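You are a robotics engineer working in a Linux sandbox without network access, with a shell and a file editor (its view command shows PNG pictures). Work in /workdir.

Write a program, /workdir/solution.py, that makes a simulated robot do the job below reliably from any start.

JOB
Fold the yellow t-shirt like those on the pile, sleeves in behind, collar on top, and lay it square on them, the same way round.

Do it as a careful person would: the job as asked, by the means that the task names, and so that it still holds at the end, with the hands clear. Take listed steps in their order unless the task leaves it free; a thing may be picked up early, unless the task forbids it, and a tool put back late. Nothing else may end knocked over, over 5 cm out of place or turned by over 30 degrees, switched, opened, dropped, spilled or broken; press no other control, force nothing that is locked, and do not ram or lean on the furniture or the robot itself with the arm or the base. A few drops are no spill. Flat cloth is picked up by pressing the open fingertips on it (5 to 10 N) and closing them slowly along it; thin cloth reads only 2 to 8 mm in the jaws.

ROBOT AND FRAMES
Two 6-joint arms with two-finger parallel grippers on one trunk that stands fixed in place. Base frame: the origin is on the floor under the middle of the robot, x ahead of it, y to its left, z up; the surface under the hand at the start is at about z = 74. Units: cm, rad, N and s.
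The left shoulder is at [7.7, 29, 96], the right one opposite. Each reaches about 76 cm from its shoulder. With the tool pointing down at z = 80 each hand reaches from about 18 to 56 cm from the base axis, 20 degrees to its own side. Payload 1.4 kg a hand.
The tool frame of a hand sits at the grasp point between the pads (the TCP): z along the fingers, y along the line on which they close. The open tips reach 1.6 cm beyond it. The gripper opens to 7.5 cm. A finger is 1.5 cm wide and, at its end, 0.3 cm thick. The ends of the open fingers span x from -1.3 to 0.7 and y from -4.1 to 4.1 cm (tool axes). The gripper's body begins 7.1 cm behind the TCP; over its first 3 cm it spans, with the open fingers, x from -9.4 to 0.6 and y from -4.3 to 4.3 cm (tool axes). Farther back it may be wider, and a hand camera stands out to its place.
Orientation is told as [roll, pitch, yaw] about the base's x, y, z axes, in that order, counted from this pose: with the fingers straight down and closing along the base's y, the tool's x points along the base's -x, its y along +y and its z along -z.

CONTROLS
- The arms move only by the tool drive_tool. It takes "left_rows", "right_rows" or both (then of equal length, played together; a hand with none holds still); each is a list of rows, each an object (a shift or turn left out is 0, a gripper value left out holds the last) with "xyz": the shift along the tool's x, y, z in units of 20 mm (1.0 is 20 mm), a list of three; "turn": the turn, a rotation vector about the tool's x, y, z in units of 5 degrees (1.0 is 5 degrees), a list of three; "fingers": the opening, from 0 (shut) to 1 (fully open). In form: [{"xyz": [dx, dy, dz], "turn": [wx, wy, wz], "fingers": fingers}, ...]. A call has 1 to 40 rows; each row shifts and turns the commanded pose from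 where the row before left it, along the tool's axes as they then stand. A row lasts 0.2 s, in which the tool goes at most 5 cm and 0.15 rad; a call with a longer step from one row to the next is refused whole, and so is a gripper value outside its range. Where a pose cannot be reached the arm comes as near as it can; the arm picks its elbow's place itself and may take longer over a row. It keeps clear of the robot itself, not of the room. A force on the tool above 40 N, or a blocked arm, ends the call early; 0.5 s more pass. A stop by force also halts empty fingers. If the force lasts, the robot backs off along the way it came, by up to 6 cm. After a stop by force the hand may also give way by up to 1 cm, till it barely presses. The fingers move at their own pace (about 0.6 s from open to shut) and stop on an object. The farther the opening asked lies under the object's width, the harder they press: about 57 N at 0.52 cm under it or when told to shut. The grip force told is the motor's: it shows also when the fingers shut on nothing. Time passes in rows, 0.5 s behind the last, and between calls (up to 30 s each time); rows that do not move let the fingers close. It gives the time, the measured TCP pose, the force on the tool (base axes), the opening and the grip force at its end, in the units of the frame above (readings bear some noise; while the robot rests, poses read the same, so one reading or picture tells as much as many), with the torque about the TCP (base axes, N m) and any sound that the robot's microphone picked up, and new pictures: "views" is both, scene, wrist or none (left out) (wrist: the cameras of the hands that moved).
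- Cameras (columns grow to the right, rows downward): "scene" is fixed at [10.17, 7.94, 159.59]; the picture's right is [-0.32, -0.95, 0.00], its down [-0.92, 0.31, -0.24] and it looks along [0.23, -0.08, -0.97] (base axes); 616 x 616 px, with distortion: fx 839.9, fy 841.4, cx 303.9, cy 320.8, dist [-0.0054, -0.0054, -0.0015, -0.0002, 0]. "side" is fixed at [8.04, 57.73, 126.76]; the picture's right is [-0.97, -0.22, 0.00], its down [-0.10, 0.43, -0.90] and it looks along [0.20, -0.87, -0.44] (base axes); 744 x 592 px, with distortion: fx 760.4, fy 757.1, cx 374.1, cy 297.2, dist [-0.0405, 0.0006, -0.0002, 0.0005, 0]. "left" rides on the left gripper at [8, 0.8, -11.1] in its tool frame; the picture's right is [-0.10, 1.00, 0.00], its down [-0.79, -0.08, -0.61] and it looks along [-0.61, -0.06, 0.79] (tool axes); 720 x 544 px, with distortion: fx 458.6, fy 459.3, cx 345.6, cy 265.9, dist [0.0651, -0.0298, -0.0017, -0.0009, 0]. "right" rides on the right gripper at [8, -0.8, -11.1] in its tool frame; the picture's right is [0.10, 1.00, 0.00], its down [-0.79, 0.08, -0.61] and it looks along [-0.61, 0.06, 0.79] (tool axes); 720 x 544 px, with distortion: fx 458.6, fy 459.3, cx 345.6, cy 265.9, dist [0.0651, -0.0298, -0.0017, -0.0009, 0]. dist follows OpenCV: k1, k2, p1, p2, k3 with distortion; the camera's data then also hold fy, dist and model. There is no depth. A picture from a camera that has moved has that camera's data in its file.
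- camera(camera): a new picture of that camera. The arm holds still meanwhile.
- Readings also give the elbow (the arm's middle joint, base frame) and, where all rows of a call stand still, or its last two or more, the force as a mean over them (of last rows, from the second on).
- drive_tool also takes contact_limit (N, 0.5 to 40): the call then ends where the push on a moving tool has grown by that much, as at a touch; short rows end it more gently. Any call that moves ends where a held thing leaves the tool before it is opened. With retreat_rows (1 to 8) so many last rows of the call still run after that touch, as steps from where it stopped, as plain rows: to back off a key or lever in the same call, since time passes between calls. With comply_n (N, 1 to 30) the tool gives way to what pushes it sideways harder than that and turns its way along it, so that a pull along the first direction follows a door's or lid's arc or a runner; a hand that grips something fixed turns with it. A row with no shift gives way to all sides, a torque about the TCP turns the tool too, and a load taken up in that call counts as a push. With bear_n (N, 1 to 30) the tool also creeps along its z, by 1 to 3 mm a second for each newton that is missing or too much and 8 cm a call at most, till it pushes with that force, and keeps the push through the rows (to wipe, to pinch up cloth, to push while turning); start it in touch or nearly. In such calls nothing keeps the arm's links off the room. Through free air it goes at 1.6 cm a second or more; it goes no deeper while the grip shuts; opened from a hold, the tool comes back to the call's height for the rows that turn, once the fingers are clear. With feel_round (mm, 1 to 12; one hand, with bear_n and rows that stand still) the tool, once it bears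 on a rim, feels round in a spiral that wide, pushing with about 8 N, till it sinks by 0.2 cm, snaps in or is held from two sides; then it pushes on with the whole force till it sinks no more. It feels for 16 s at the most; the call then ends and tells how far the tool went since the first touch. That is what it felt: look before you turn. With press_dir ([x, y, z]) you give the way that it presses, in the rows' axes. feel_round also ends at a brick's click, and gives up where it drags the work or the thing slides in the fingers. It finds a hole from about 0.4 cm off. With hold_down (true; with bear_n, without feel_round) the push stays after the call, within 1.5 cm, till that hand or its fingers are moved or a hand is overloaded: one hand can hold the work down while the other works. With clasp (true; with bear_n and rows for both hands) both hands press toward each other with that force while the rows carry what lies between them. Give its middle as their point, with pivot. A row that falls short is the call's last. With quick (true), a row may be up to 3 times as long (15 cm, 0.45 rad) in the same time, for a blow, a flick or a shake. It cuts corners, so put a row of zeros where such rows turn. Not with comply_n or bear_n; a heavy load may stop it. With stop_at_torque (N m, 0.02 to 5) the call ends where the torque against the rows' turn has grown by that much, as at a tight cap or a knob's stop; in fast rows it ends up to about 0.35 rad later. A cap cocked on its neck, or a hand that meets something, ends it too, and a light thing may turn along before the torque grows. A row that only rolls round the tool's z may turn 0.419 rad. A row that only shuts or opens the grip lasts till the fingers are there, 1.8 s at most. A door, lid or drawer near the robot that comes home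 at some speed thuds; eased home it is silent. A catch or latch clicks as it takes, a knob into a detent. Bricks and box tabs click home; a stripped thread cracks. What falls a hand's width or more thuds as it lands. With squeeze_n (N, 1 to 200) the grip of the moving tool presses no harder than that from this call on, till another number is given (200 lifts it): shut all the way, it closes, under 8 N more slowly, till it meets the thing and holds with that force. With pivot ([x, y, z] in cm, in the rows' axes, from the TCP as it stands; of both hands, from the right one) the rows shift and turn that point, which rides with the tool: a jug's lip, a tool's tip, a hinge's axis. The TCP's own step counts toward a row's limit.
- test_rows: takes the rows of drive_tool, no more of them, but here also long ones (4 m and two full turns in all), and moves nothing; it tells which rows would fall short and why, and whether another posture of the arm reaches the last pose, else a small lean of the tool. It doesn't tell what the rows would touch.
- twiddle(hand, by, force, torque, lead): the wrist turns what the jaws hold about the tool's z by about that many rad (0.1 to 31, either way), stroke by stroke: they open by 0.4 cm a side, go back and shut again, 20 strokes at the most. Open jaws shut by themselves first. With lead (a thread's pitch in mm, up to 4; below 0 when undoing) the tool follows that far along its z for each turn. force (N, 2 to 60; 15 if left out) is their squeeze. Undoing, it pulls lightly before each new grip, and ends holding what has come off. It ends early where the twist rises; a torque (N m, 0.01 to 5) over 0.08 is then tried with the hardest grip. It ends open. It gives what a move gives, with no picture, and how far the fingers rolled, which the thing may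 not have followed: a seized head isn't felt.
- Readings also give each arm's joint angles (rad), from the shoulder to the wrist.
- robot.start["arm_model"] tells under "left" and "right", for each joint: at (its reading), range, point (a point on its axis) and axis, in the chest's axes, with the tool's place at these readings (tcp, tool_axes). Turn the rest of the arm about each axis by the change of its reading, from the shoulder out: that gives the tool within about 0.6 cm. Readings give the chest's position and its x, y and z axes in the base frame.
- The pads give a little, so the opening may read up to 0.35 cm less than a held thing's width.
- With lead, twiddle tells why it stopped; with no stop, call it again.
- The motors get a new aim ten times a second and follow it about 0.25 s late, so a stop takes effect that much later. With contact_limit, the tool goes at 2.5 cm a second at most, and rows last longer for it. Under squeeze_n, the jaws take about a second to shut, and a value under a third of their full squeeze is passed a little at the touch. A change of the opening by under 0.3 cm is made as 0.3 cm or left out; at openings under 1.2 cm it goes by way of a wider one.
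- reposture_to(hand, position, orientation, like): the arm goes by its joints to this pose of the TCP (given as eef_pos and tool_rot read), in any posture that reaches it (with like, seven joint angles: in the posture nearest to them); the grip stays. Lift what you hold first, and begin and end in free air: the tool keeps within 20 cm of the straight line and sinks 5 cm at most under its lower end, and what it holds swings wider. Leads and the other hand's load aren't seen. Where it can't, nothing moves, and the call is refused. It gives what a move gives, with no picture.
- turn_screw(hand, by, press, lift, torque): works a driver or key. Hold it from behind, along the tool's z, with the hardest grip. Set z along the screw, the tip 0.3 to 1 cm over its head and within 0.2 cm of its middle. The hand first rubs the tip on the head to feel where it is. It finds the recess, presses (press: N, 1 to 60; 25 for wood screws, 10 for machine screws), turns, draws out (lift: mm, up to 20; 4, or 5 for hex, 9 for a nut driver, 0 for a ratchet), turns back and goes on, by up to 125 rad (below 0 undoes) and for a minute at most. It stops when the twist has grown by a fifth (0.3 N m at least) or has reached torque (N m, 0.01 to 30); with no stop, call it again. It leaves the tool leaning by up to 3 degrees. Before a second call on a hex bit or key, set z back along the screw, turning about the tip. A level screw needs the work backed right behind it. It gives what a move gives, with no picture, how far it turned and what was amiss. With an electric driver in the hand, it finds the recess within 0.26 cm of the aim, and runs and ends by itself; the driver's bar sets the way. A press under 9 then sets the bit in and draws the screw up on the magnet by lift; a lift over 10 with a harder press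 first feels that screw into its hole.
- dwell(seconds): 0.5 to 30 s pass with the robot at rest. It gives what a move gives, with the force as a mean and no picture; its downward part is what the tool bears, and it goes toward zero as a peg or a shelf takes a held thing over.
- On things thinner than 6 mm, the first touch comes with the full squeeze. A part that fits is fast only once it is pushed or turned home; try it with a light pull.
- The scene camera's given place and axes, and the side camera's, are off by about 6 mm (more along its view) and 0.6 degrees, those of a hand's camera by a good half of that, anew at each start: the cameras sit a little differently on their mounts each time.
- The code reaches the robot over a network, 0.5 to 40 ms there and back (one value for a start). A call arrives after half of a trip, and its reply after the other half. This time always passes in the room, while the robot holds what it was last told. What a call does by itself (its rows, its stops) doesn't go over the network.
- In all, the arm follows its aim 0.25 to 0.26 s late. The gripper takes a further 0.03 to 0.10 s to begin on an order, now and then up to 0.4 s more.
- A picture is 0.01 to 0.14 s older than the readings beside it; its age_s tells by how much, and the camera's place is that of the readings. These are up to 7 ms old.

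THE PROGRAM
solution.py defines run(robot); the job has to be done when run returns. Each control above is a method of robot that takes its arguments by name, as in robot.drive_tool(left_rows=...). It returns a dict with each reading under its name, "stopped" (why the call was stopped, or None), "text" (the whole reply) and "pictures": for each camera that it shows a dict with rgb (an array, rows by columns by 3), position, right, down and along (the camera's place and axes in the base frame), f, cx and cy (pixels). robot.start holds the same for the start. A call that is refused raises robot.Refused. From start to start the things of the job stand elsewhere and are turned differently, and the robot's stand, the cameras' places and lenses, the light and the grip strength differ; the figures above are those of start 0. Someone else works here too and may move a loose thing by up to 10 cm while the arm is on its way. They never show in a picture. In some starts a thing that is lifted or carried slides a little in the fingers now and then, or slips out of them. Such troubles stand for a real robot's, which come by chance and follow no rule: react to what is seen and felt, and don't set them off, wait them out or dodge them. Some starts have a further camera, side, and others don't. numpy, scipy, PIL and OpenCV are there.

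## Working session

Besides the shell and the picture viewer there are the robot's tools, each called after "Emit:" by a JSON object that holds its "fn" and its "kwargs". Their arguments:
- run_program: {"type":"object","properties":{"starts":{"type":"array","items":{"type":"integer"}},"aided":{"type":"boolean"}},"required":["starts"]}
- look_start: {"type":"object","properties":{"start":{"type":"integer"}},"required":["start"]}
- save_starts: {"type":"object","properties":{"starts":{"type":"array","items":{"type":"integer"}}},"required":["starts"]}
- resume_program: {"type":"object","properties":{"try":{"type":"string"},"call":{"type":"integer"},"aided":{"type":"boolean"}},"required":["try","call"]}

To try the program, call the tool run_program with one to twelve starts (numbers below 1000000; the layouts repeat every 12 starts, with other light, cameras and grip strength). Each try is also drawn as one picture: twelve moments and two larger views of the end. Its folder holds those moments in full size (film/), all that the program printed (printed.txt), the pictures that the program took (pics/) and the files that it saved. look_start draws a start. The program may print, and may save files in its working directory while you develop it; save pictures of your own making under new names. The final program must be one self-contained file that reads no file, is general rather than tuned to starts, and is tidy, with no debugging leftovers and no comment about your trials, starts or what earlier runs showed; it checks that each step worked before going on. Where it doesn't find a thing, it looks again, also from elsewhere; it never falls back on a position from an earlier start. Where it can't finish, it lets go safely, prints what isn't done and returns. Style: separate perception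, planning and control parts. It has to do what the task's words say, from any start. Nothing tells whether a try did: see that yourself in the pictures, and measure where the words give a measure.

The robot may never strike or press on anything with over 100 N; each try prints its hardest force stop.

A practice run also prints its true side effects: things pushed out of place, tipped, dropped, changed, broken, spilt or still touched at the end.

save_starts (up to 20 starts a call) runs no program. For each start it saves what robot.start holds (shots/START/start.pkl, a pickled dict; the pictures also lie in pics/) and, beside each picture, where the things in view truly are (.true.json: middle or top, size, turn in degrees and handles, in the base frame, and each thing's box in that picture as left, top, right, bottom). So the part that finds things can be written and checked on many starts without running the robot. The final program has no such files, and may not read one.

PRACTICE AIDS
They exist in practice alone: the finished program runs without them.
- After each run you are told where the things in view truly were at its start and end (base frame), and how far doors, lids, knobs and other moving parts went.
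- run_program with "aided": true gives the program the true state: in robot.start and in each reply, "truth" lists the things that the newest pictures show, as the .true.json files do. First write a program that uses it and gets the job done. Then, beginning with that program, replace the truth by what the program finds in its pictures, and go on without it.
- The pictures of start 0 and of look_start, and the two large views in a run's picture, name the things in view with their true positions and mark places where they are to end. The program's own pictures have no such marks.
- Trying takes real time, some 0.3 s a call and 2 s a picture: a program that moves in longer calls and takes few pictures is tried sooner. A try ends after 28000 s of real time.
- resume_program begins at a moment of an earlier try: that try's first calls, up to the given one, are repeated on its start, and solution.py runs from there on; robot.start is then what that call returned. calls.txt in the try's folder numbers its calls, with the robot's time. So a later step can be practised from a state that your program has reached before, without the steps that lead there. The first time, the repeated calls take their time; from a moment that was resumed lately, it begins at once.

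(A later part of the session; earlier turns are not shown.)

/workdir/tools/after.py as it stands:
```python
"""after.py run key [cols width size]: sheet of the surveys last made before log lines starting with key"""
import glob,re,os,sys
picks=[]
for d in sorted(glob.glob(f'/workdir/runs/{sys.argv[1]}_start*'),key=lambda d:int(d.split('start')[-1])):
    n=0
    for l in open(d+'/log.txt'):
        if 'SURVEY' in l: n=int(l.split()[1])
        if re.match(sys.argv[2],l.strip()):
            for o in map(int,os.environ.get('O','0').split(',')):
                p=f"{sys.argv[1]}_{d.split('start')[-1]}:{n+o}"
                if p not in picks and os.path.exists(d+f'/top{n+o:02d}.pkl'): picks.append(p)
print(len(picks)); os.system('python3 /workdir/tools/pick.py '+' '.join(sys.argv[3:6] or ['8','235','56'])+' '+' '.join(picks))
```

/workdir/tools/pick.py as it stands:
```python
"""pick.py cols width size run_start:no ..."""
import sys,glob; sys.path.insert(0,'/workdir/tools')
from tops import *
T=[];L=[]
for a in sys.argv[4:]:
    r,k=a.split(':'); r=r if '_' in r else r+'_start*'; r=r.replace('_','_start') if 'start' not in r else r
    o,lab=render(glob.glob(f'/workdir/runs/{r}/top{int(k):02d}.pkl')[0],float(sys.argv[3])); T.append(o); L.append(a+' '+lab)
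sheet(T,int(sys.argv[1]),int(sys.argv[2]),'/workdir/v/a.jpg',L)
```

```bash
cd /workdir; L=900 python3 tools/brief.py 105; python3 tools/after.py 105 'STRIP|PACKET|FINAL' 9 210 44 && echo ok
```

```text
48: AABS@136[1.15@164]DS@188[0.57@211]S@211[0.25@234]ff half@262 P@282 FIN size [18.7 18.6] h8.5 fill 0.95 stray 0.3 [-0.1  0. ] 1.0 edges 0.5 [-0.2  0.5] |t512.6 cpu 57 real 1998
49: AABCH<< !no safe way for the arms! CS@208[1.10@233]S@233[0.27@257]fff~~~ !a pinch took no hold! f~ half@325 P@344 !the shirt is not folded neatly! AABDHC~CDAABCD |t1103.9 cpu 127 real 3541
50: AABCCHS@236[0.42@269]ff half@307 P@327 FIN size [17.2 17.9] h9.0 fill 0.92 stray 0.3 [-0.8  0.8] 4.0 edges 2.2 [ 0.4 -0.3] |t549.4 cpu 66 real 1997
51: AABDDS@198<<[1.26@224]S@224[0.58@248]S@248[0.28@271]ff~f half@317 P@337 FIN size [18.4 19.6] h9.0 fill 0.88 stray 0.5 [-1.1 -0.3] 11.0 edges 3.3 [0.4 2.2]AAS@415~ !a move ended early: stopped in row 26 (l! BHD !no safe way for the arms! DAABCC |t1148.6 cpu 126 real 3876
52: AABCHS@224[0.29@264]ffff~~~ !a pinch took no hold!  half@338 P@358 FIN size [19.7 17.7] h8.5 fill 0.91 stray 0.2 [-0.9 -0.6] 10.0 edges 2.8 [1.3 0.5]AABDCS@547[0.20@581]fff half@651 P@675 FIN size [19.6 18.1] h8.5 fill 0.94 stray 0.7 [-0.3 -0.3] 3.0 edges 1.0 [-0.3  2. ] |t1090.0 cpu 119 real 3213
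53: AABDC~S@208[0.25@240]ff half@278 P@302 FIN size [18.5 17.6] h8.5 fill 0.93 stray 0.2 [-1.2 -0.5] 0.0 edges 1.5 [-0.1  2.5] |t511.9 cpu 60 real 1947
54: AAB~~S@157 !a move ended early: stopped in row 23 (r! AABS@255[0.74@290]S@290[0.52@313]fff~ half@369 P@389 FIN size [21.3 18.3] h8.5 fill 0.84 stray 0.7 [-2.2 -0. ] 4.0 edges 4.1 [1.7 2.3]AABS@507[0.47@535]fff~ half@591 P@611 FIN size [18.3 19.6] h8.5 fill 0.88 stray 0.6 [ 0.1 -0.3] 2.0 edges 1.5 [0.1 1.8] |t1014.2 cpu 106 real 3121
55: AABCCDDAABS@297[0.60@320]S@320[0.30@344]ffff half@400 P@420 FIN size [19.4 18.8] h8.5 fill 0.88 stray 0.2 [-0.7  0.8] 5.0 edges 2.0 [1. 1.] |t737.8 cpu 79 real 2484
56: AABS@137[0.92@161]S@161[0.23@184]fff~f half@244 P@264 FIN size [18.7 18.9] h8.5 fill 0.96 stray 0.6 [-0.1  0.5] 4.0 edges 1.5 [-0.3 -0. ] |t465.1 cpu 51 real 1717
57: AABS@138[1.51@179]H~ !a move ended early: stopped in row 22 (r! CDCDAABDDC~~~ !a pinch took no hold! AABCS@611[1.31@652]S@652[1.09@675]S@675 |t1101.0 cpu 121 real 3413
58: AABD<AABS@264[0.91@302]S@302[0.69@329]S@329[0.27@368]fff~~~ !a pinch took no hold! f~~ff~ half@532 P@556 !the shirt is not folded neatly! AABS@642[0.53@669]S@669[0.33@709]ff |t1119.4 cpu 118 real 3325
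59: AAB<DHCCD<AABCCDDCCH~ !a move ended early: stopped in row 10 (r! AAB<C<CD |t1145.5 cpu 151 real 3653
34
ok
```

```bash
cd /workdir; ls; wc -l src/*; ls runs | tail -15
```

```text
dev
exp
pics
runs
shots
solution.py
src
src_old
src_v2
src_v3
src_v4
src_v5
src_v6
src_v7
src_v8
start0
tools
v
   280 src/a_geometry.py
   182 src/b_cameras.py
   138 src/c1_scene.py
   178 src/c2_shirt.py
    99 src/c3_pile.py
   232 src/d_motion.py
   409 src/e_tasks.py
   146 src/f_control.py
   307 src/g_skills.py
   268 src/h_job.py
  2239 total
102_start43
103_start43
104_start43
105_start48
105_start49
105_start50
105_start51
105_start52
105_start53
105_start54
105_start55
105_start56
105_start57
105_start58
105_start59
```

View /workdir/v/a.jpg

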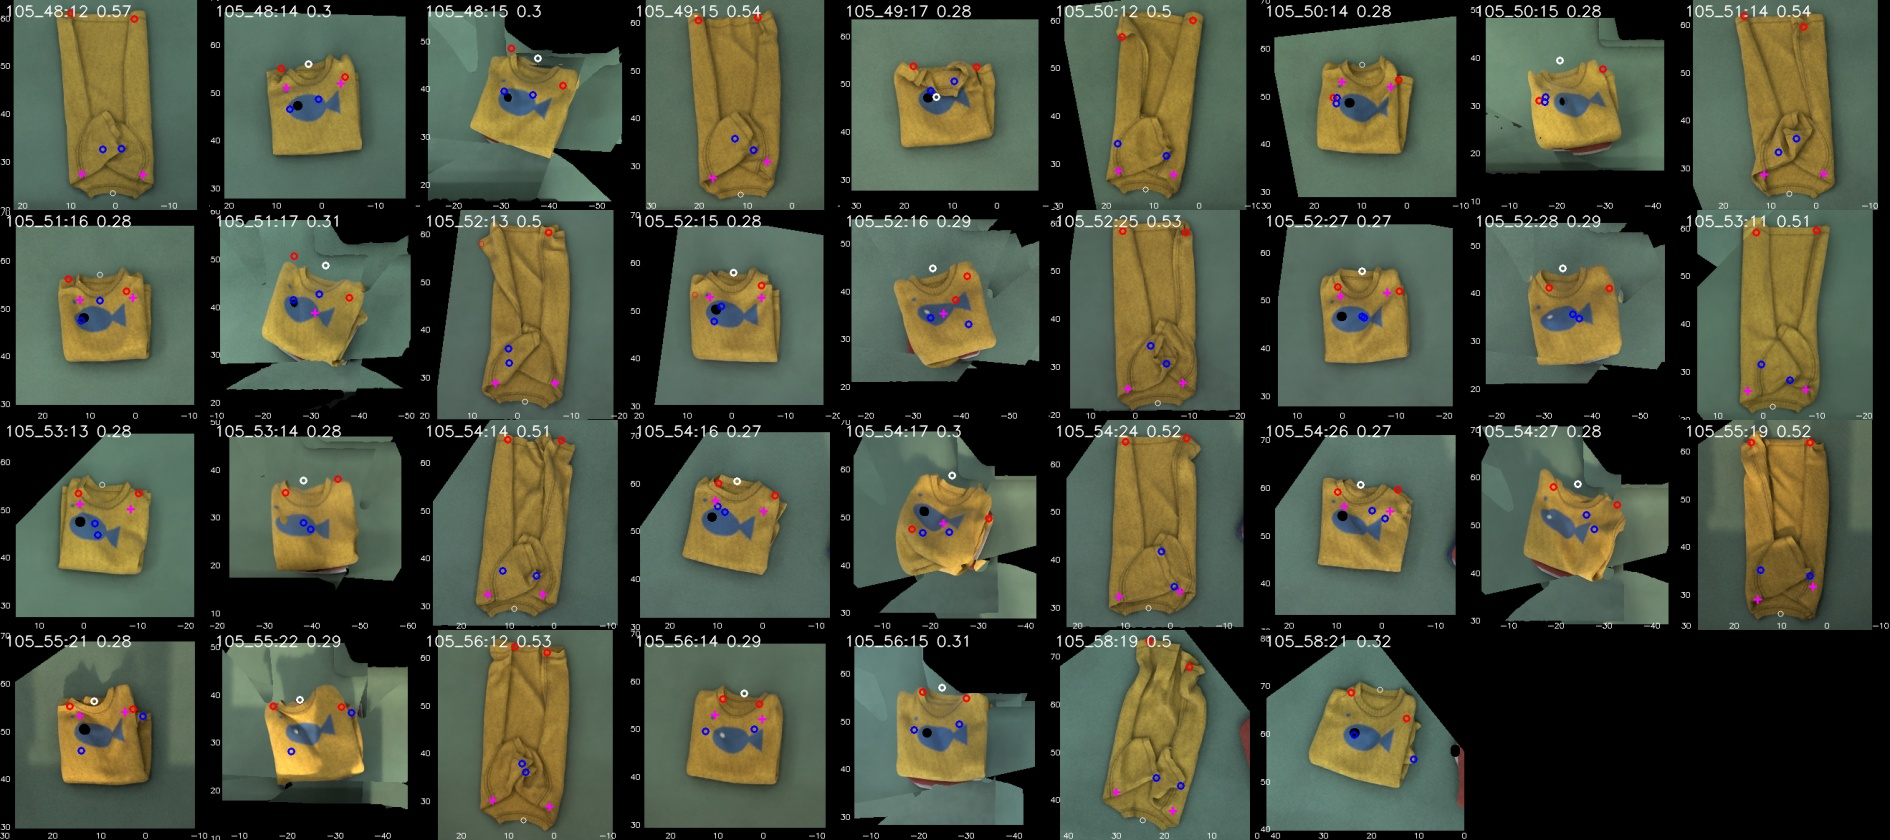

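```bash
cd /workdir; cat src/h_job.py src/g_skills.py
```

```text
# ======================================================================================
# The job
# ======================================================================================

class Job:
    """Each step looks at the shirt, checks the step before it, acts, and returns the step that comes next."""

    MAX_STEPS = 90

    def __init__(self, robot):
        self.start, self.refused = robot.start, robot.Refused
        self.start = start_of(robot)  # DEV
        models = {hand: ArmModel(self.start, hand) for hand in HANDS}
        self.room = Room()
        planner = MotionPlanner(models, self.room)
        self.arms = Arms(robot, planner, Calibration(models))
        self.eyes = Eyes(self.arms, self.room)
        self.hands = Hands(self.arms, self.eyes)
        self.grasps, self.sites, self.recogniser = Grasps(planner), Sites(planner), Recogniser()
        self.lays = []           # the names of the lays since the last trouble
        self.lane = None         # of the last lay
        self.flaps = 0           # so many side folds since the shirt lay flat
        self.expected = None     # how the shirt is to lie when it is flat
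        self.hem = None          # where it lay as the shoulders were folded over it
        self.refusals = Counter()
        self.trouble = None      # the last one

    def run(self):
        """Whether the job is done. Between steps the hands hold nothing."""
        step, misses = self.get_bearings, 0
        step = restore(self) or step  # DEV
        for _ in range(self.MAX_STEPS):
            if checkpoint(self, step): return True  # DEV
            try:
                step, misses = step(), 0
            except (Trouble, self.refused) as trouble:
                log("  TROUBLE", trouble)  # DEV
                self.trouble = str(trouble)
                self.grasps.failed += [(hand, pinch.place) for hand, pinch in self.hands.tried.items()]
                misses = misses + 1 if isinstance(trouble, Missed) else 0
                if not 0 < misses < 3:
                    self.let_go()
                    step = self.spread if self.room.pile else self.get_bearings
            if step is None:
                return True
        with suppress(Trouble, self.refused):
            self.eyes.park()
        return False

    def passes(self, check, *faults):
        """Faults are 1 at their limits. Each refusal makes that check a little milder, so the job comes to an end."""
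        passed = max(faults) < 1 + 0.1 * self.refusals[check]
        self.refusals[check] += not passed
        return passed

    def let_go(self):
        """After trouble: cloth that still hangs from a hand is laid on the table."""
        hanging = [hand for hand in self.hands.held if self.arms.opening(hand) > Hands.EMPTY
                   and self.arms.tip(hand)[2] > TABLE_Z + 10]
        with suppress(Trouble, self.refused):
            self.hands.release([hand for hand in HANDS if hand not in hanging[:1]])
            if hanging:
                self.lays = []
                self.eyes.park([OTHER[hanging[0]]])
                self.lay_by_one_tip(self.arms.tip(hanging[0])[:2])
        with suppress(Trouble, self.refused):
            self.hands.release()

    def get_bearings(self):
        views = [View(name, picture) for name, picture in self.start["pictures"].items()]
        for view in views:
            self.room.add(view)
        self.room.update()
        views = self.eyes.calibrate(self.eyes.survey(2.0).centre) + self.eyes.scan_table()
        self.find_pile(find_patch(views, RED, 5.0, self.room.heights < TABLE_Z + Room.WALL))
        return self.spread

    def find_pile(self, near):
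        if near is None:
            raise Trouble("the pile is not in sight")
        self.room.pile = pile_in(self.eyes.survey_stack(RED, near))
        self.room.update()
        log("  PILE", show(self.room.pile))  # DEV

    # Spreading the shirt out, face down with its collar toward the robot

    def best_hang(self, top, earlier):
        """The hang that leads soonest to a flat shirt, with its grasp; earlier are the lays before it, the last first."""
        layout, yoke = self.recogniser.recognise(top)
        grasp = self.grasps.for_hang(top, SHOULDER_HANG, yoke) if earlier[:1] != [SHOULDER_HANG.name] else None
        options = [(0.7 * grasp.cost, SHOULDER_HANG, grasp)] if grasp else []
        for hang in OTHER_HANGS:
            grasp = self.grasps.for_hang(top, hang, layout)
            if grasp and earlier[:3].count(hang.name) < 2:
                lane_cost = self.sites.lane(hang.lay(), HANDS, hang.width)[1]
                cost = hang.detour + 0.7 * grasp.cost + 0.2 * lane_cost + 1.5 * earlier[:2].count(hang.name)
                if lane_cost < CRAMPED:
                    options.append((cost, hang, grasp))
        return min(options, key=lambda option: option[0])[1:] if options else None

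    def spread(self, top=None):
        top = top or self.eyes.survey(0.6 if self.lane else 2.0)
        two_handed = list(takewhile(lambda name: name != BY_ONE_TIP.name, reversed(self.lays)))
        best = self.best_hang(top, two_handed) if len(two_handed) < 11 else None
        if best:
            return self.hang(top, *best)
        if two_handed and two_handed.count(BY_APEX.name) < 2:
            grasp = self.grasps.apex(top, self.lane.axis)
            log("  APEX", round(grasp.gap, 1), round(grasp.cost, 1))  # DEV
            if grasp.cost < AWKWARD and grasp.gap > 14:
                self.lay_by_both_hands(top, grasp, BY_APEX, grasp.gap + 3)
                return self.spread
        if self.lays[-2:] == [BY_ONE_TIP.name] * 2:
            grasp = self.grasps.ends(top, self.lane.axis)
            log("  ENDS", round(grasp.gap, 1), round(grasp.cost, 1))  # DEV
            if grasp.cost < AWKWARD and grasp.gap > 28:
                self.lay_by_both_hands(top, grasp, BY_BOTH_ENDS, 45)
                return self.spread
        hand_costs = {hand: self.sites.lane(BY_ONE_TIP, [hand], 0)[1] for hand in HANDS}
        grasp = self.grasps.tip(top, self.lane.origin if self.lays and not two_handed else top.centre,
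                                {hand: cost - min(hand_costs.values()) for hand, cost in hand_costs.items()})
        self.hands.take(top, grasp)
        self.lay_by_one_tip(grasp.frame.origin)
        return self.spread

    def lay_by_one_tip(self, place):
        """The point that hung lowest comes to lie at the lane's far end; it is mostly a corner."""
        self.lane, self.hands.gap = self.sites.lane(BY_ONE_TIP, self.hands.held, 0)[0], 0.0
        log("  LAY tip", show(self.lane))  # DEV
        self.hands.lift(BY_ONE_TIP, Frame(place, 0.0), self.lane)
        self.lay_down(BY_ONE_TIP)

    def lay_by_both_hands(self, top, grasp, lay, width):
        lane, cost = self.sites.lane(lay, HANDS, width)
        log("  LAY", lay.name, show(lane), round(cost, 1))  # DEV
        self.hands.take(top, grasp)
        self.hands.lift(lay, grasp.frame, lane)
        self.lane = lane if abs(self.hands.gap - width) < 4 else self.sites.lane(lay, HANDS, self.hands.gap)[0]
        if self.lane is not lane: log("  RELANE", show(self.lane))  # DEV
        self.lay_down(lay)

    def lay_down(self, lay):
        self.hands.lay(lay, self.lane)
        self.lays.append(lay.name)
        self.hands.tried, self.grasps.failed = {}, []

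    def hang(self, top, hang, grasp):
        self.lay_by_both_hands(top, grasp, hang.lay(), hang.width)
        if hang.detour:
            return self.spread
        self.expected = Layout(self.lane.to_table(hang.laid(np.zeros(2))), self.lane.turn + np.pi, np.zeros((0, 2)))
        return self.check_flat

    def check_flat(self):
        top = self.eyes.survey()
        body = self.expected.fitted(top, sleeves=False).fitted(top, sleeves=False)
        cloth = body.to_local(top.points)
        sleeves = [np.sum(side * cloth[:, 1] > Shirt.HEM[1] + 1) * top.grid.step ** 2 for side in (1, -1)]
        log("  FLAT", show(body), np.round(sleeves), top.print_at)  # DEV
        if min(sleeves) < 10 or top.print_at is not None or not self.passes("flat", body.misfit / 0.5):
            return self.lay_again(top)
        self.expected, self.flaps = body, 0
        self.lays = []
        return self.fold_sides(top)

    def lay_again(self, top):
        """Hanging by the shoulders once more mostly smooths the shirt, unless its collar has turned over."""
        yoke = Yoke.near(top, self.expected.to_table(Shirt.NECK), self.expected.turn)
        reach = np.ptp(self.expected.to_local(top.outline)[:, 0])
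        log("  AGAIN", round(yoke.misfit, 2), round(reach, 1))  # DEV
        worth_it = reach > 35.0 and yoke.misfit < 0.6 and self.lays[-3:] != [SHOULDER_HANG.name] * 3
        grasp = self.grasps.for_hang(top, SHOULDER_HANG, yoke if worth_it and yoke.face < 0 else None)
        return self.hang(top, SHOULDER_HANG, grasp) if grasp else self.spread(top)

    # Folding

    def fold_sides(self, top=None):
        top, body = top or self.eyes.survey(), self.expected
        flap = flap_due(top, body)
        log("  WIDTHS", widths(body.to_local(top.outline)))  # DEV
        if flap is None:
            return self.fold_in_half(top)
        if self.flaps >= 7:
            raise Trouble("the sides do not stay folded in")
        log("  FLAP", flap.spot.point, round(flap.line, 1), type(flap).__name__)  # DEV
        pinch = flap.pinch(top, body)
        self.hands.take(top, self.grasps.either_hand(pinch))
        self.hands.turn_over(flap.stations(body, pinch), flap.side * left_of(body.axis))
        self.flaps += 1
        return self.fold_sides

    def fold_in_half(self, top):
        """Takes the shoulders over to the hem: the sleeves end inside, and the collar on top, away from the robot."""
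        strip = Packet.around(top, self.expected.turn)
        log("  STRIP", show(strip))  # DEV
        if not self.passes("strip", *np.abs(strip.size - (37.5, 16.8)) / 2.4, (1 - strip.filled) / 0.14):
            raise Trouble("the sides are not folded in neatly")
        grasp = self.grasps.strip_shoulders(top, strip)
        lane = Frame(grasp.frame.origin, strip.turn + np.pi)
        held = strip.to_local(lane.origin)
        self.hands.take(top, grasp, lane, tension=1.5)
        self.hands.fold_along(lane, SHOULDER_LIFT)
        guess = Hem(strip.to_table((HEM_DRAW - strip.size[0] / 2, 0)), lane.turn, strip.size[1])
        self.hem = guess.seen_in(self.arms.view("scene"))
        log("  HALVE", show(lane), "held", held, "hem", guess.to_local(self.hem.origin), round(self.hem.width, 1))  # DEV
        self.hands.fold_along(Frame(self.hem.to_table((0, -held[1])), lane.turn),
                              halving_path(held[0] - strip.size[0] / 2 + OVERHANG))
        self.hands.release(away_from=self.hem.to_table((-30, 0)))
        return self.lay_on_pile

    # Laying the folded shirt on the pile

    def lay_on_pile(self):
        """Takes the packet by its sides, and lays it on the pile from its fold on."""
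        self.find_pile(self.room.pile.origin)
        top = self.eyes.survey(1.5)
        packet, pile = Packet.around(top, self.hem.turn), self.room.pile
        log("  PACKET", show(packet), top.print_at is not None and packet.to_local(top.print_at))  # DEV
        faults = *np.abs(packet.size - pile.size - ROUNDING) / 2.3, (1 - packet.filled) / 0.16
        if top.print_at is None or not self.passes("packet", *faults):
            raise Trouble("the shirt is not folded neatly")
        grasp = self.grasps.packet_sides(top, packet, self.hem, pile.turn)
        self.hands.take(top, grasp, tension=2.4)
        held = packet.to_local(grasp.frame.origin)
        drop, level = held[0] + packet.size[0] / 2 + 0.5, pile.height + 1.0
        lane = Frame(pile.to_table(held - [drop + 0.2, 0]), pile.turn)
        raising, lowering = raising_path(level + drop + 3), lowering_path(drop, level)
        ahead, height, pitch = raising[-1]
        start = Frame(grasp.frame.to_table((ahead, 0)), grasp.frame.turn)
        end = Frame(lane.to_table((lowering[0][0], 0)), lane.turn)
        self.hands.bear([(grasp.frame, *point) for point in raising]
                        + [(start.toward(end, part), 0, height, pitch) for part in (0.33, 0.67, 1)], 2.5)
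        self.hands.bear([(lane, *point) for point in lowering], 2.0)
        self.hands.release(away_from=lane.to_table((drop, 0)), sweep=3.0)
        return self.inspect

    def inspect(self):
        """Ends the job where the shirt lies neatly on the pile; else it is taken off again."""
        pile = self.room.pile
        top = self.eyes.survey_stack(YELLOW, pile.origin)
        packet = Packet.around(top, pile.turn)
        edges = np.abs(np.abs(pile.to_local(packet.corners())) - (pile.size + (0, ROUNDING)) / 2)
        log("  FINAL", show(packet), pile.to_local(packet.origin), np.degrees(wrap(packet.turn - pile.turn)).round(1), "edges", edges.max().round(1), top.print_at is not None and packet.to_local(top.print_at))  # DEV
        if CFG.get('again'): return self.take_off_pile(top)  # DEV
        log("  UNCOVERED", round(uncovered(top), 1)); snap(self.arms)  # DEV
        faults = edges.max() / 2.5, (1 - packet.filled) / 0.15, packet.stray / 1.5, uncovered(top) / 3.5
        if top.print_at is None or not self.passes("final", *faults):
            return self.take_off_pile(top)
        self.eyes.park()
        return None

    def take_off_pile(self, top):
        pile = self.room.pile
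        place = top.points[length(top.points - (top.centre + pile.origin) / 2).argmin()]
        grasp = self.grasps.either_hand(Pinch(place, left_of(pile.axis), 4.5, pile.height + 3.0, 0.0, floor=pile.height))
        self.hands.take(top, grasp)
        self.hands.carry([(grasp.frame, 0, pile.height + 28)], 2.5)
        self.lays = []
        self.lay_by_one_tip(place)
        return self.spread


def run(robot):
    job = Job(robot)
    if not job.run():
        print("Not done: the shirt does not lie neatly folded on the pile;", job.trouble or "it would not lie flat")


# ======================================================================================
# Control: looking
# ======================================================================================

class Eyes:
    """Moves the cameras to where they can see, and hands their views to perception."""

    AREA = Grid((8, -62), (92, 76), 0.15)
    STEEP = (0.0, -0.3, 0.0)
    FILL_POSTURES = (STEEP, (1.2, -0.1, 0.25), (-1.2, -0.1, -0.25), STEEP)
    STACK_POSTURES = FILL_POSTURES[:3] + ((0.6, 0.35, 0.0), (-0.6, 0.35, 0.0))
    SCAN = (((36, -36), (-0.5, -0.2, 0)), ((58, -12), (0, 0, 0)), ((36, 38), (0.5, -0.2, 0)), ((58, 24), (0, 0, 0)))
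    CALIBRATION_POSTURES = ((-1.4, 0.0, 0.3, 42), (-0.7, 0.5, -0.3, 28), (0.0, -0.2, 0.0, 42),
                            (0.7, 0.5, 0.3, 28), (1.4, 0.0, -0.3, 42))

    def __init__(self, arms, room):
        self.arms, self.room, self.planner = arms, room, arms.planner

    def rise(self, hand):
        tip = self.arms.told[hand][0]
        return Goal(np.r_[tip[:2], max(tip[2], TABLE_Z + TRAVEL)], fingers=1.0)

    def park(self, hands=HANDS):
        """Takes hands aside, out of the scene camera's and each other's way."""
        goals = {hand: Goal(np.array([28.0, 44 * SIDE[hand], TABLE_Z + 26]), yaw=-0.6 * SIDE[hand]) for hand in hands}
        goals = {hand: [self.rise(hand), goal] for hand, goal in goals.items()
                 if length(goal.tip - self.arms.told[hand][0]) > 2}
        try:
            if goals:
                self.arms.move(goals)
        except NoWay:
            for hand in sorted(goals, key=lambda hand: -SIDE[hand] * self.arms.tip(hand)[1]):
                try:
                    self.arms.move({hand: goals[hand]})
                except NoWay:
                    self.arms.go_home(hand)
                    self.arms.move({hand: goals[hand][-1]})

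    def look(self, hand, target, distance=40.0, posture=STEEP):
        self.park([OTHER[hand]])
        goal = self.planner.viewpoint(hand, target, distance, posture, self.arms.told[OTHER[hand]])
        self.arms.move({hand: [self.rise(hand), goal]})
        self.arms.settle([hand])
        return self.arms.view(hand)

    def nearer_hand(self, point):
        return min(HANDS, key=lambda hand: self.planner.arms[hand].distance(point))

    def look_around(self, targets):
        """Views of targets (place, height, distance, posture) that can be had; they add to the map of the room."""
        views = []
        for place, height, distance, posture in targets:
            try:
                views.append(self.look(self.nearer_hand(place), above(place, height), distance, posture))
            except Trouble:
                log("  skipped a view")  # DEV
                continue
            self.room.add(views[-1])
        self.room.update()
        return views

    def scan_table(self):
        return self.look_around((place, 0, 48, posture) for place, posture in self.SCAN)

    def survey(self, height=0.6):
        """The whole shirt from above."""
        self.park()
        top = TopView(self.AREA, height).add(self.arms.view("scene"))
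        if self.AREA.area(top.shirt_mask()) < 20:
            for view in self.scan_table():
                top.add(view)
        for posture in self.FILL_POSTURES:
            spots = top.blind_spots()
            if not spots:
                break
            view = self.look(self.nearer_hand(spots[0]), above(spots[0], 0), posture=posture)
            shift, agreement = top.offset(view, spots[0], 14, 3.0)
            log("  fill", spots[0], shift, round(agreement, 2))  # DEV
            if agreement > 0.2:
                view.position = view.position + np.r_[shift, 0]
            top.add(view)
        top.finish()
        dump(self.arms, top)  # DEV
        return top

    def survey_stack(self, colour, near):
        """The top shirt of the pile from above."""
        views = []
        for posture in self.STACK_POSTURES:
            if len(views) < 3:
                views += self.look_around([(near, 5, 48, posture)])
        if len(views) < 2:
            raise Trouble("there is no view of the pile")
        top = top_of_stack(views, colour, near)
        for posture in self.FILL_POSTURES[:2]:
            for view in self.look_around((spot, top.height, 42, posture) for spot in top.blind_spots()[:1]):
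                top.add(view).finish()
        dump(self.arms, top)  # DEV
        return top

    def calibrate(self, centre):
        """Views the shirt from many sides, to learn the cameras' and the joints' errors and the table's extent."""
        self.park()
        views = [self.arms.view("scene")]
        for hand in HANDS:
            for *posture, distance in self.CALIBRATION_POSTURES:
                try:
                    views.append(self.look(hand, above(centre, 2), distance, posture))
                except Trouble:
                    log("  skipped a view")  # DEV
                    continue
        used = self.arms.calibration.fit(views, centre)
        log("  used", "".join(name[0] for name in used), {k: np.r_[np.degrees(e[:6]), e[6:9]] if len(e) > 6 else np.r_[np.degrees(e[:3]), e[3:]] for k, e in self.arms.calibration.errors.items()})  # DEV
        self.arms.recalibrate()
        self.room.seen[:] = False
        for view in views:
            self.room.add(view)
        self.room.update()
        return views


# ======================================================================================
# Control: handling cloth
# ======================================================================================

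@dataclass
class Hold:
    """How a hand stood as it took hold, against the grasp's frame."""
    ahead: float
    yaw: float
    lean: np.ndarray
    outward: float


class Hands:
    """Takes, carries and lays cloth."""

    HOVER = 4.5
    EMPTY = 0.06         # jaws that read less hold nothing
    FIRM = 0.14          # a hold that reads less would slip

    def __init__(self, arms, eyes):
        self.arms, self.eyes, self.planner = arms, eyes, arms.planner
        self.held = {}       # a Hold for each hand that holds cloth
        self.gap = 0.0       # between the hands
        self.tried = {}      # the pinches last asked for

    def aim(self, top, pinches):
        """Brings the hands over their pinches; returns the pinches as close views correct them."""
        axes, cost = self.planner.pinch_axes(pinches)
        log("  pinch", {h: (p.place, np.degrees(wrap(yaw_and_lean(axes[h])[0] - heading(p.outward) + np.pi / 2) % np.pi + np.pi / 2).round() % 180 - 90, np.degrees(yaw_and_lean(axes[h])[1]).round()) for h, p in pinches.items()}, round(cost, 2))  # DEV
        mark([p.place for p in pinches.values()])  # DEV
        self.eyes.park([hand for hand in HANDS if hand not in pinches])
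        self.arms.move_freely({hand: [self.eyes.rise(hand), Goal(above(pinch.middle, pinch.floor + TRAVEL), fingers=pinch.opening / JAW),
                                      Goal(above(pinch.middle, pinch.height + self.HOVER), axes[hand])]
                               for hand, pinch in pinches.items()})
        self.arms.settle(pinches)
        corrected = {}
        for hand, pinch in pinches.items():
            view = self.arms.view(hand)
            shift, agreement = top.offset(view, pinch.place, 8, 2.5)
            steepness = unit(view.position - above(pinch.place, 0))[2]
            log("  close", hand, shift, round(agreement, 2))  # DEV
            corrected[hand] = replace(pinch, place=pinch.place - shift * steepness ** 3 * np.clip(4 * agreement - 0.8, 0, 1))
        return corrected

    def pinch(self, hand, pinch, patience=4):
        """From just above the cloth: presses the open fingertips on it and closes them along it."""
        closing = unit(self.arms.told[hand][1][:2, 1])
        sweep = -closing * np.sign(closing @ pinch.outward) * pinch.opening / 2
        skid = 1.5 * self.arms.told[hand][1][:2, 2]       # of leaning fingers, as they are pressed down
        self.arms.shift({hand: above(pinch.place - sweep - skid, pinch.height + 2.2) - self.arms.tip(hand)}, speed=0.8,
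                        fingers={hand: pinch.opening / JAW})
        tip, axes = self.arms.told[hand]
        creep = np.interp(self.planner.arms[hand].distance(tip), (28, 40), (0.17, 0.32))      # in a row; less near the shoulder
        wait = [(tip, axes, None)] * min(34, math.ceil(patience + (tip[2] - TABLE_Z - pinch.floor) / creep))
        sinking = math.sin(pinch.scoop) * pinch.opening / 2 + 0.1       # keeps the outer finger down as it closes
        shut = [(tip + np.r_[sweep, -sinking] * part, axes, pinch.opening / JAW * (1 - part)) for part in np.linspace(0.2, 1, 5)]
        self.arms.play({hand: wait + shut}, bear_n=6.0, press_dir=(axes.T @ -UP).tolist())

    def take(self, top, grasp, frame=None, tension=0.0):
        """Makes the grasp's pinches; one that takes too little is made again, deeper.

        From then on the hands move with the frame, which is the grasp's own if none is given, and tension farther apart."""
        frame, self.tried = frame or grasp.frame, grasp.pinches
        if grasp.cost > 3 * AWKWARD:
            raise Trouble("no hold on the shirt is within reach")
        for hand, pinch in self.aim(top, grasp.pinches).items():
            yaw, lean = yaw_and_lean(self.arms.told[hand][1])
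            self.held[hand] = Hold(frame.to_local(grasp.pinches[hand].place)[0], yaw - frame.turn,
                                   frame.to_local(frame.origin + lean), heading(pinch.outward) - frame.turn)
            for attempt in range(3):
                deeper = replace(pinch, place=pinch.place - 0.7 * attempt * pinch.outward,
                                 opening=min(pinch.opening + 0.9 * attempt, JAW))
                self.pinch(hand, deeper, 4 + 3 * attempt)
                if self.arms.opening(hand) >= self.FIRM:
                    break
                log("  weak", hand, self.arms.opening(hand))  # DEV
                self.open([hand])
                self.arms.shift({hand: 2.5 * UP})
            else:
                self.release()
                raise Missed("a pinch took no hold")
        self.gap = np.ptp([frame.to_local(pinch.place)[1] for pinch in grasp.pinches.values()]) + tension
        log("  HELD", [self.arms.opening(hand) for hand in self.held], round(self.gap, 1))  # DEV

    def move(self, goals, speed):
        self.arms.move(goals, speed)
        if min(self.arms.opening(hand) for hand in self.held) < self.EMPTY:
            raise Trouble("the shirt slipped out of the fingers")

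    def goal(self, hand, lane, ahead, height):
        """Two hands go side by side across the lane, and turn with it."""
        return Goal(above(lane.to_table((ahead, SIDE[hand] * self.gap / 2)), height),
                    yaw=self.held[hand].yaw + lane.turn if len(self.held) > 1 else None)

    def carry(self, stations, speed):
        """Takes hanging cloth through stations (lane, so far ahead, so high)."""
        self.move({hand: [self.goal(hand, *station) for station in stations] for hand in self.held}, speed)

    def fold_along(self, lane, path):
        """As the held edge turns over, each hand's yaw goes over into its mirror image, so the corners stay flat."""
        def goal(hand, ahead, height, turned):
            plain = self.goal(hand, lane, ahead + self.held[hand].ahead * (1 - 2 * turned), height)
            return replace(plain, yaw=plain.yaw - turned * wrap(2 * self.held[hand].yaw + np.pi),
                           lean=-0.15 * lane.axis if turned > 0.6 else None)
        self.move({hand: [goal(hand, *point) for point in path] for hand in HANDS}, 2.5)

    def bear(self, stations, speed):
        """Takes a packet through stations (lane, so far ahead, so high, pitch); the hands keep their lean besides."""
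        def goal(hand, lane, ahead, height, pitch):
            return replace(self.goal(hand, lane, ahead, height),
                           lean=lane.to_table(self.held[hand].lean + (pitch, 0)) - lane.origin)
        self.move({hand: [goal(hand, *station) for station in stations] for hand in HANDS}, speed)

    def stretch(self, widest):
        """Draws the hands apart till the cloth holds them back, then gives a little."""
        while True:
            line = self.arms.told["left"][0] - self.arms.told["right"][0]
            shifts = {hand: 0.6 * SIDE[hand] * unit(line) for hand in HANDS}
            if length(line) > widest or length(line) - length(self.arms.tip("left") - self.arms.tip("right")) > 0.9 \
                    or any(self.planner.violation(hand, tip + shifts[hand], axes, 0.3) > 0.3
                           for hand, (tip, axes) in self.arms.told.items()):
                break
            self.arms.shift(shifts)
        log("  GAP", round(self.gap, 1), round(length(line), 1))  # DEV
        self.gap = length(line) - 1.2

    def carry_along(self, lay, stations, speed):
        """Carries the cloth through the stations of a lay, which is shortened where it is out of reach."""
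        for part in (1.0, 0.9):
            with suppress(NoWay):
                return self.carry(stations(lay.shortened(part).path), speed)
            log("  SHORTER", part)  # DEV
        return self.carry(stations(lay.shortened(0.8).path), speed)

    def lift(self, lay, start, lane):
        """Lifts the held cloth from the frame start to the far end of the lane; two hands pull it taut there."""
        def stations(path):
            far_end = Frame(lane.to_table((path[0][0], 0)), lane.turn)
            return [(start.toward(far_end, part), 0, max(rise * path[0][1], lifted * (1 - part ** 2)))
                    for part, rise in ((0, 0.15), (0.25, 0.55), (0.6, 0.9), (1, 1))]

        lifted = min(self.arms.told[hand][0][2] for hand in self.held) - TABLE_Z
        for hold in self.held.values():
            hold.yaw += flip_twist(hold.outward)
        self.carry_along(lay, stations, 3.5)
        if len(self.held) > 1:
            self.stretch(lay.widest)

    def lay(self, lay, lane):
        """Lays the hanging cloth along the lane and lets go."""
        self.carry_along(lay, lambda path: [(lane, *point) for point in path], 3.0)
        self.release(away_from=lane.to_table(lay.cover.mean(0)))

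    def turn_over(self, stations, outward):
        """Takes one hand through stations (tip, turn) with the fingers pointing outward, and lets go."""
        (hand,) = self.held
        yaw = yaw_and_lean(self.arms.told[hand][1])[0]
        self.move({hand: [Goal(tip, yaw=yaw + turn, lean=0.6 * outward) for tip, turn in stations]}, 2.0)
        self.release(away_from=self.arms.told[hand][0][:2] + outward, sweep=3.2)

    def open(self, hands):
        self.arms.shift({hand: np.zeros(3) for hand in hands},
                        fingers={hand: max(2.5, self.arms.opening(hand)) / JAW for hand in hands})

    def release(self, hands=HANDS, away_from=None, sweep=3.5):
        """Lets go. The open fingers then sweep so far away from that place, which smooths the pinched edge."""
        hands = [hand for hand in hands if self.held.pop(hand, None) is not None]
        if not hands:
            return
        self.open(hands)
        goals = {}
        for hand in hands:
            tip, axes = self.arms.told[hand]
            end = tip + 0.4 * UP
            if away_from is not None:
                end[:2] += sweep * unit(tip[:2] - away_from)
                end[0] = max(end[0], min(tip[0], NEAREST))
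            yaw, lean = yaw_and_lean(axes)
            goals[hand] = [Goal(end, yaw=yaw, lean=lean), Goal(end + 6 * UP, yaw=yaw)]
        try:
            self.arms.move(goals, 1.5)
        except NoWay:
            self.arms.shift({hand: 6 * UP for hand in hands})
```

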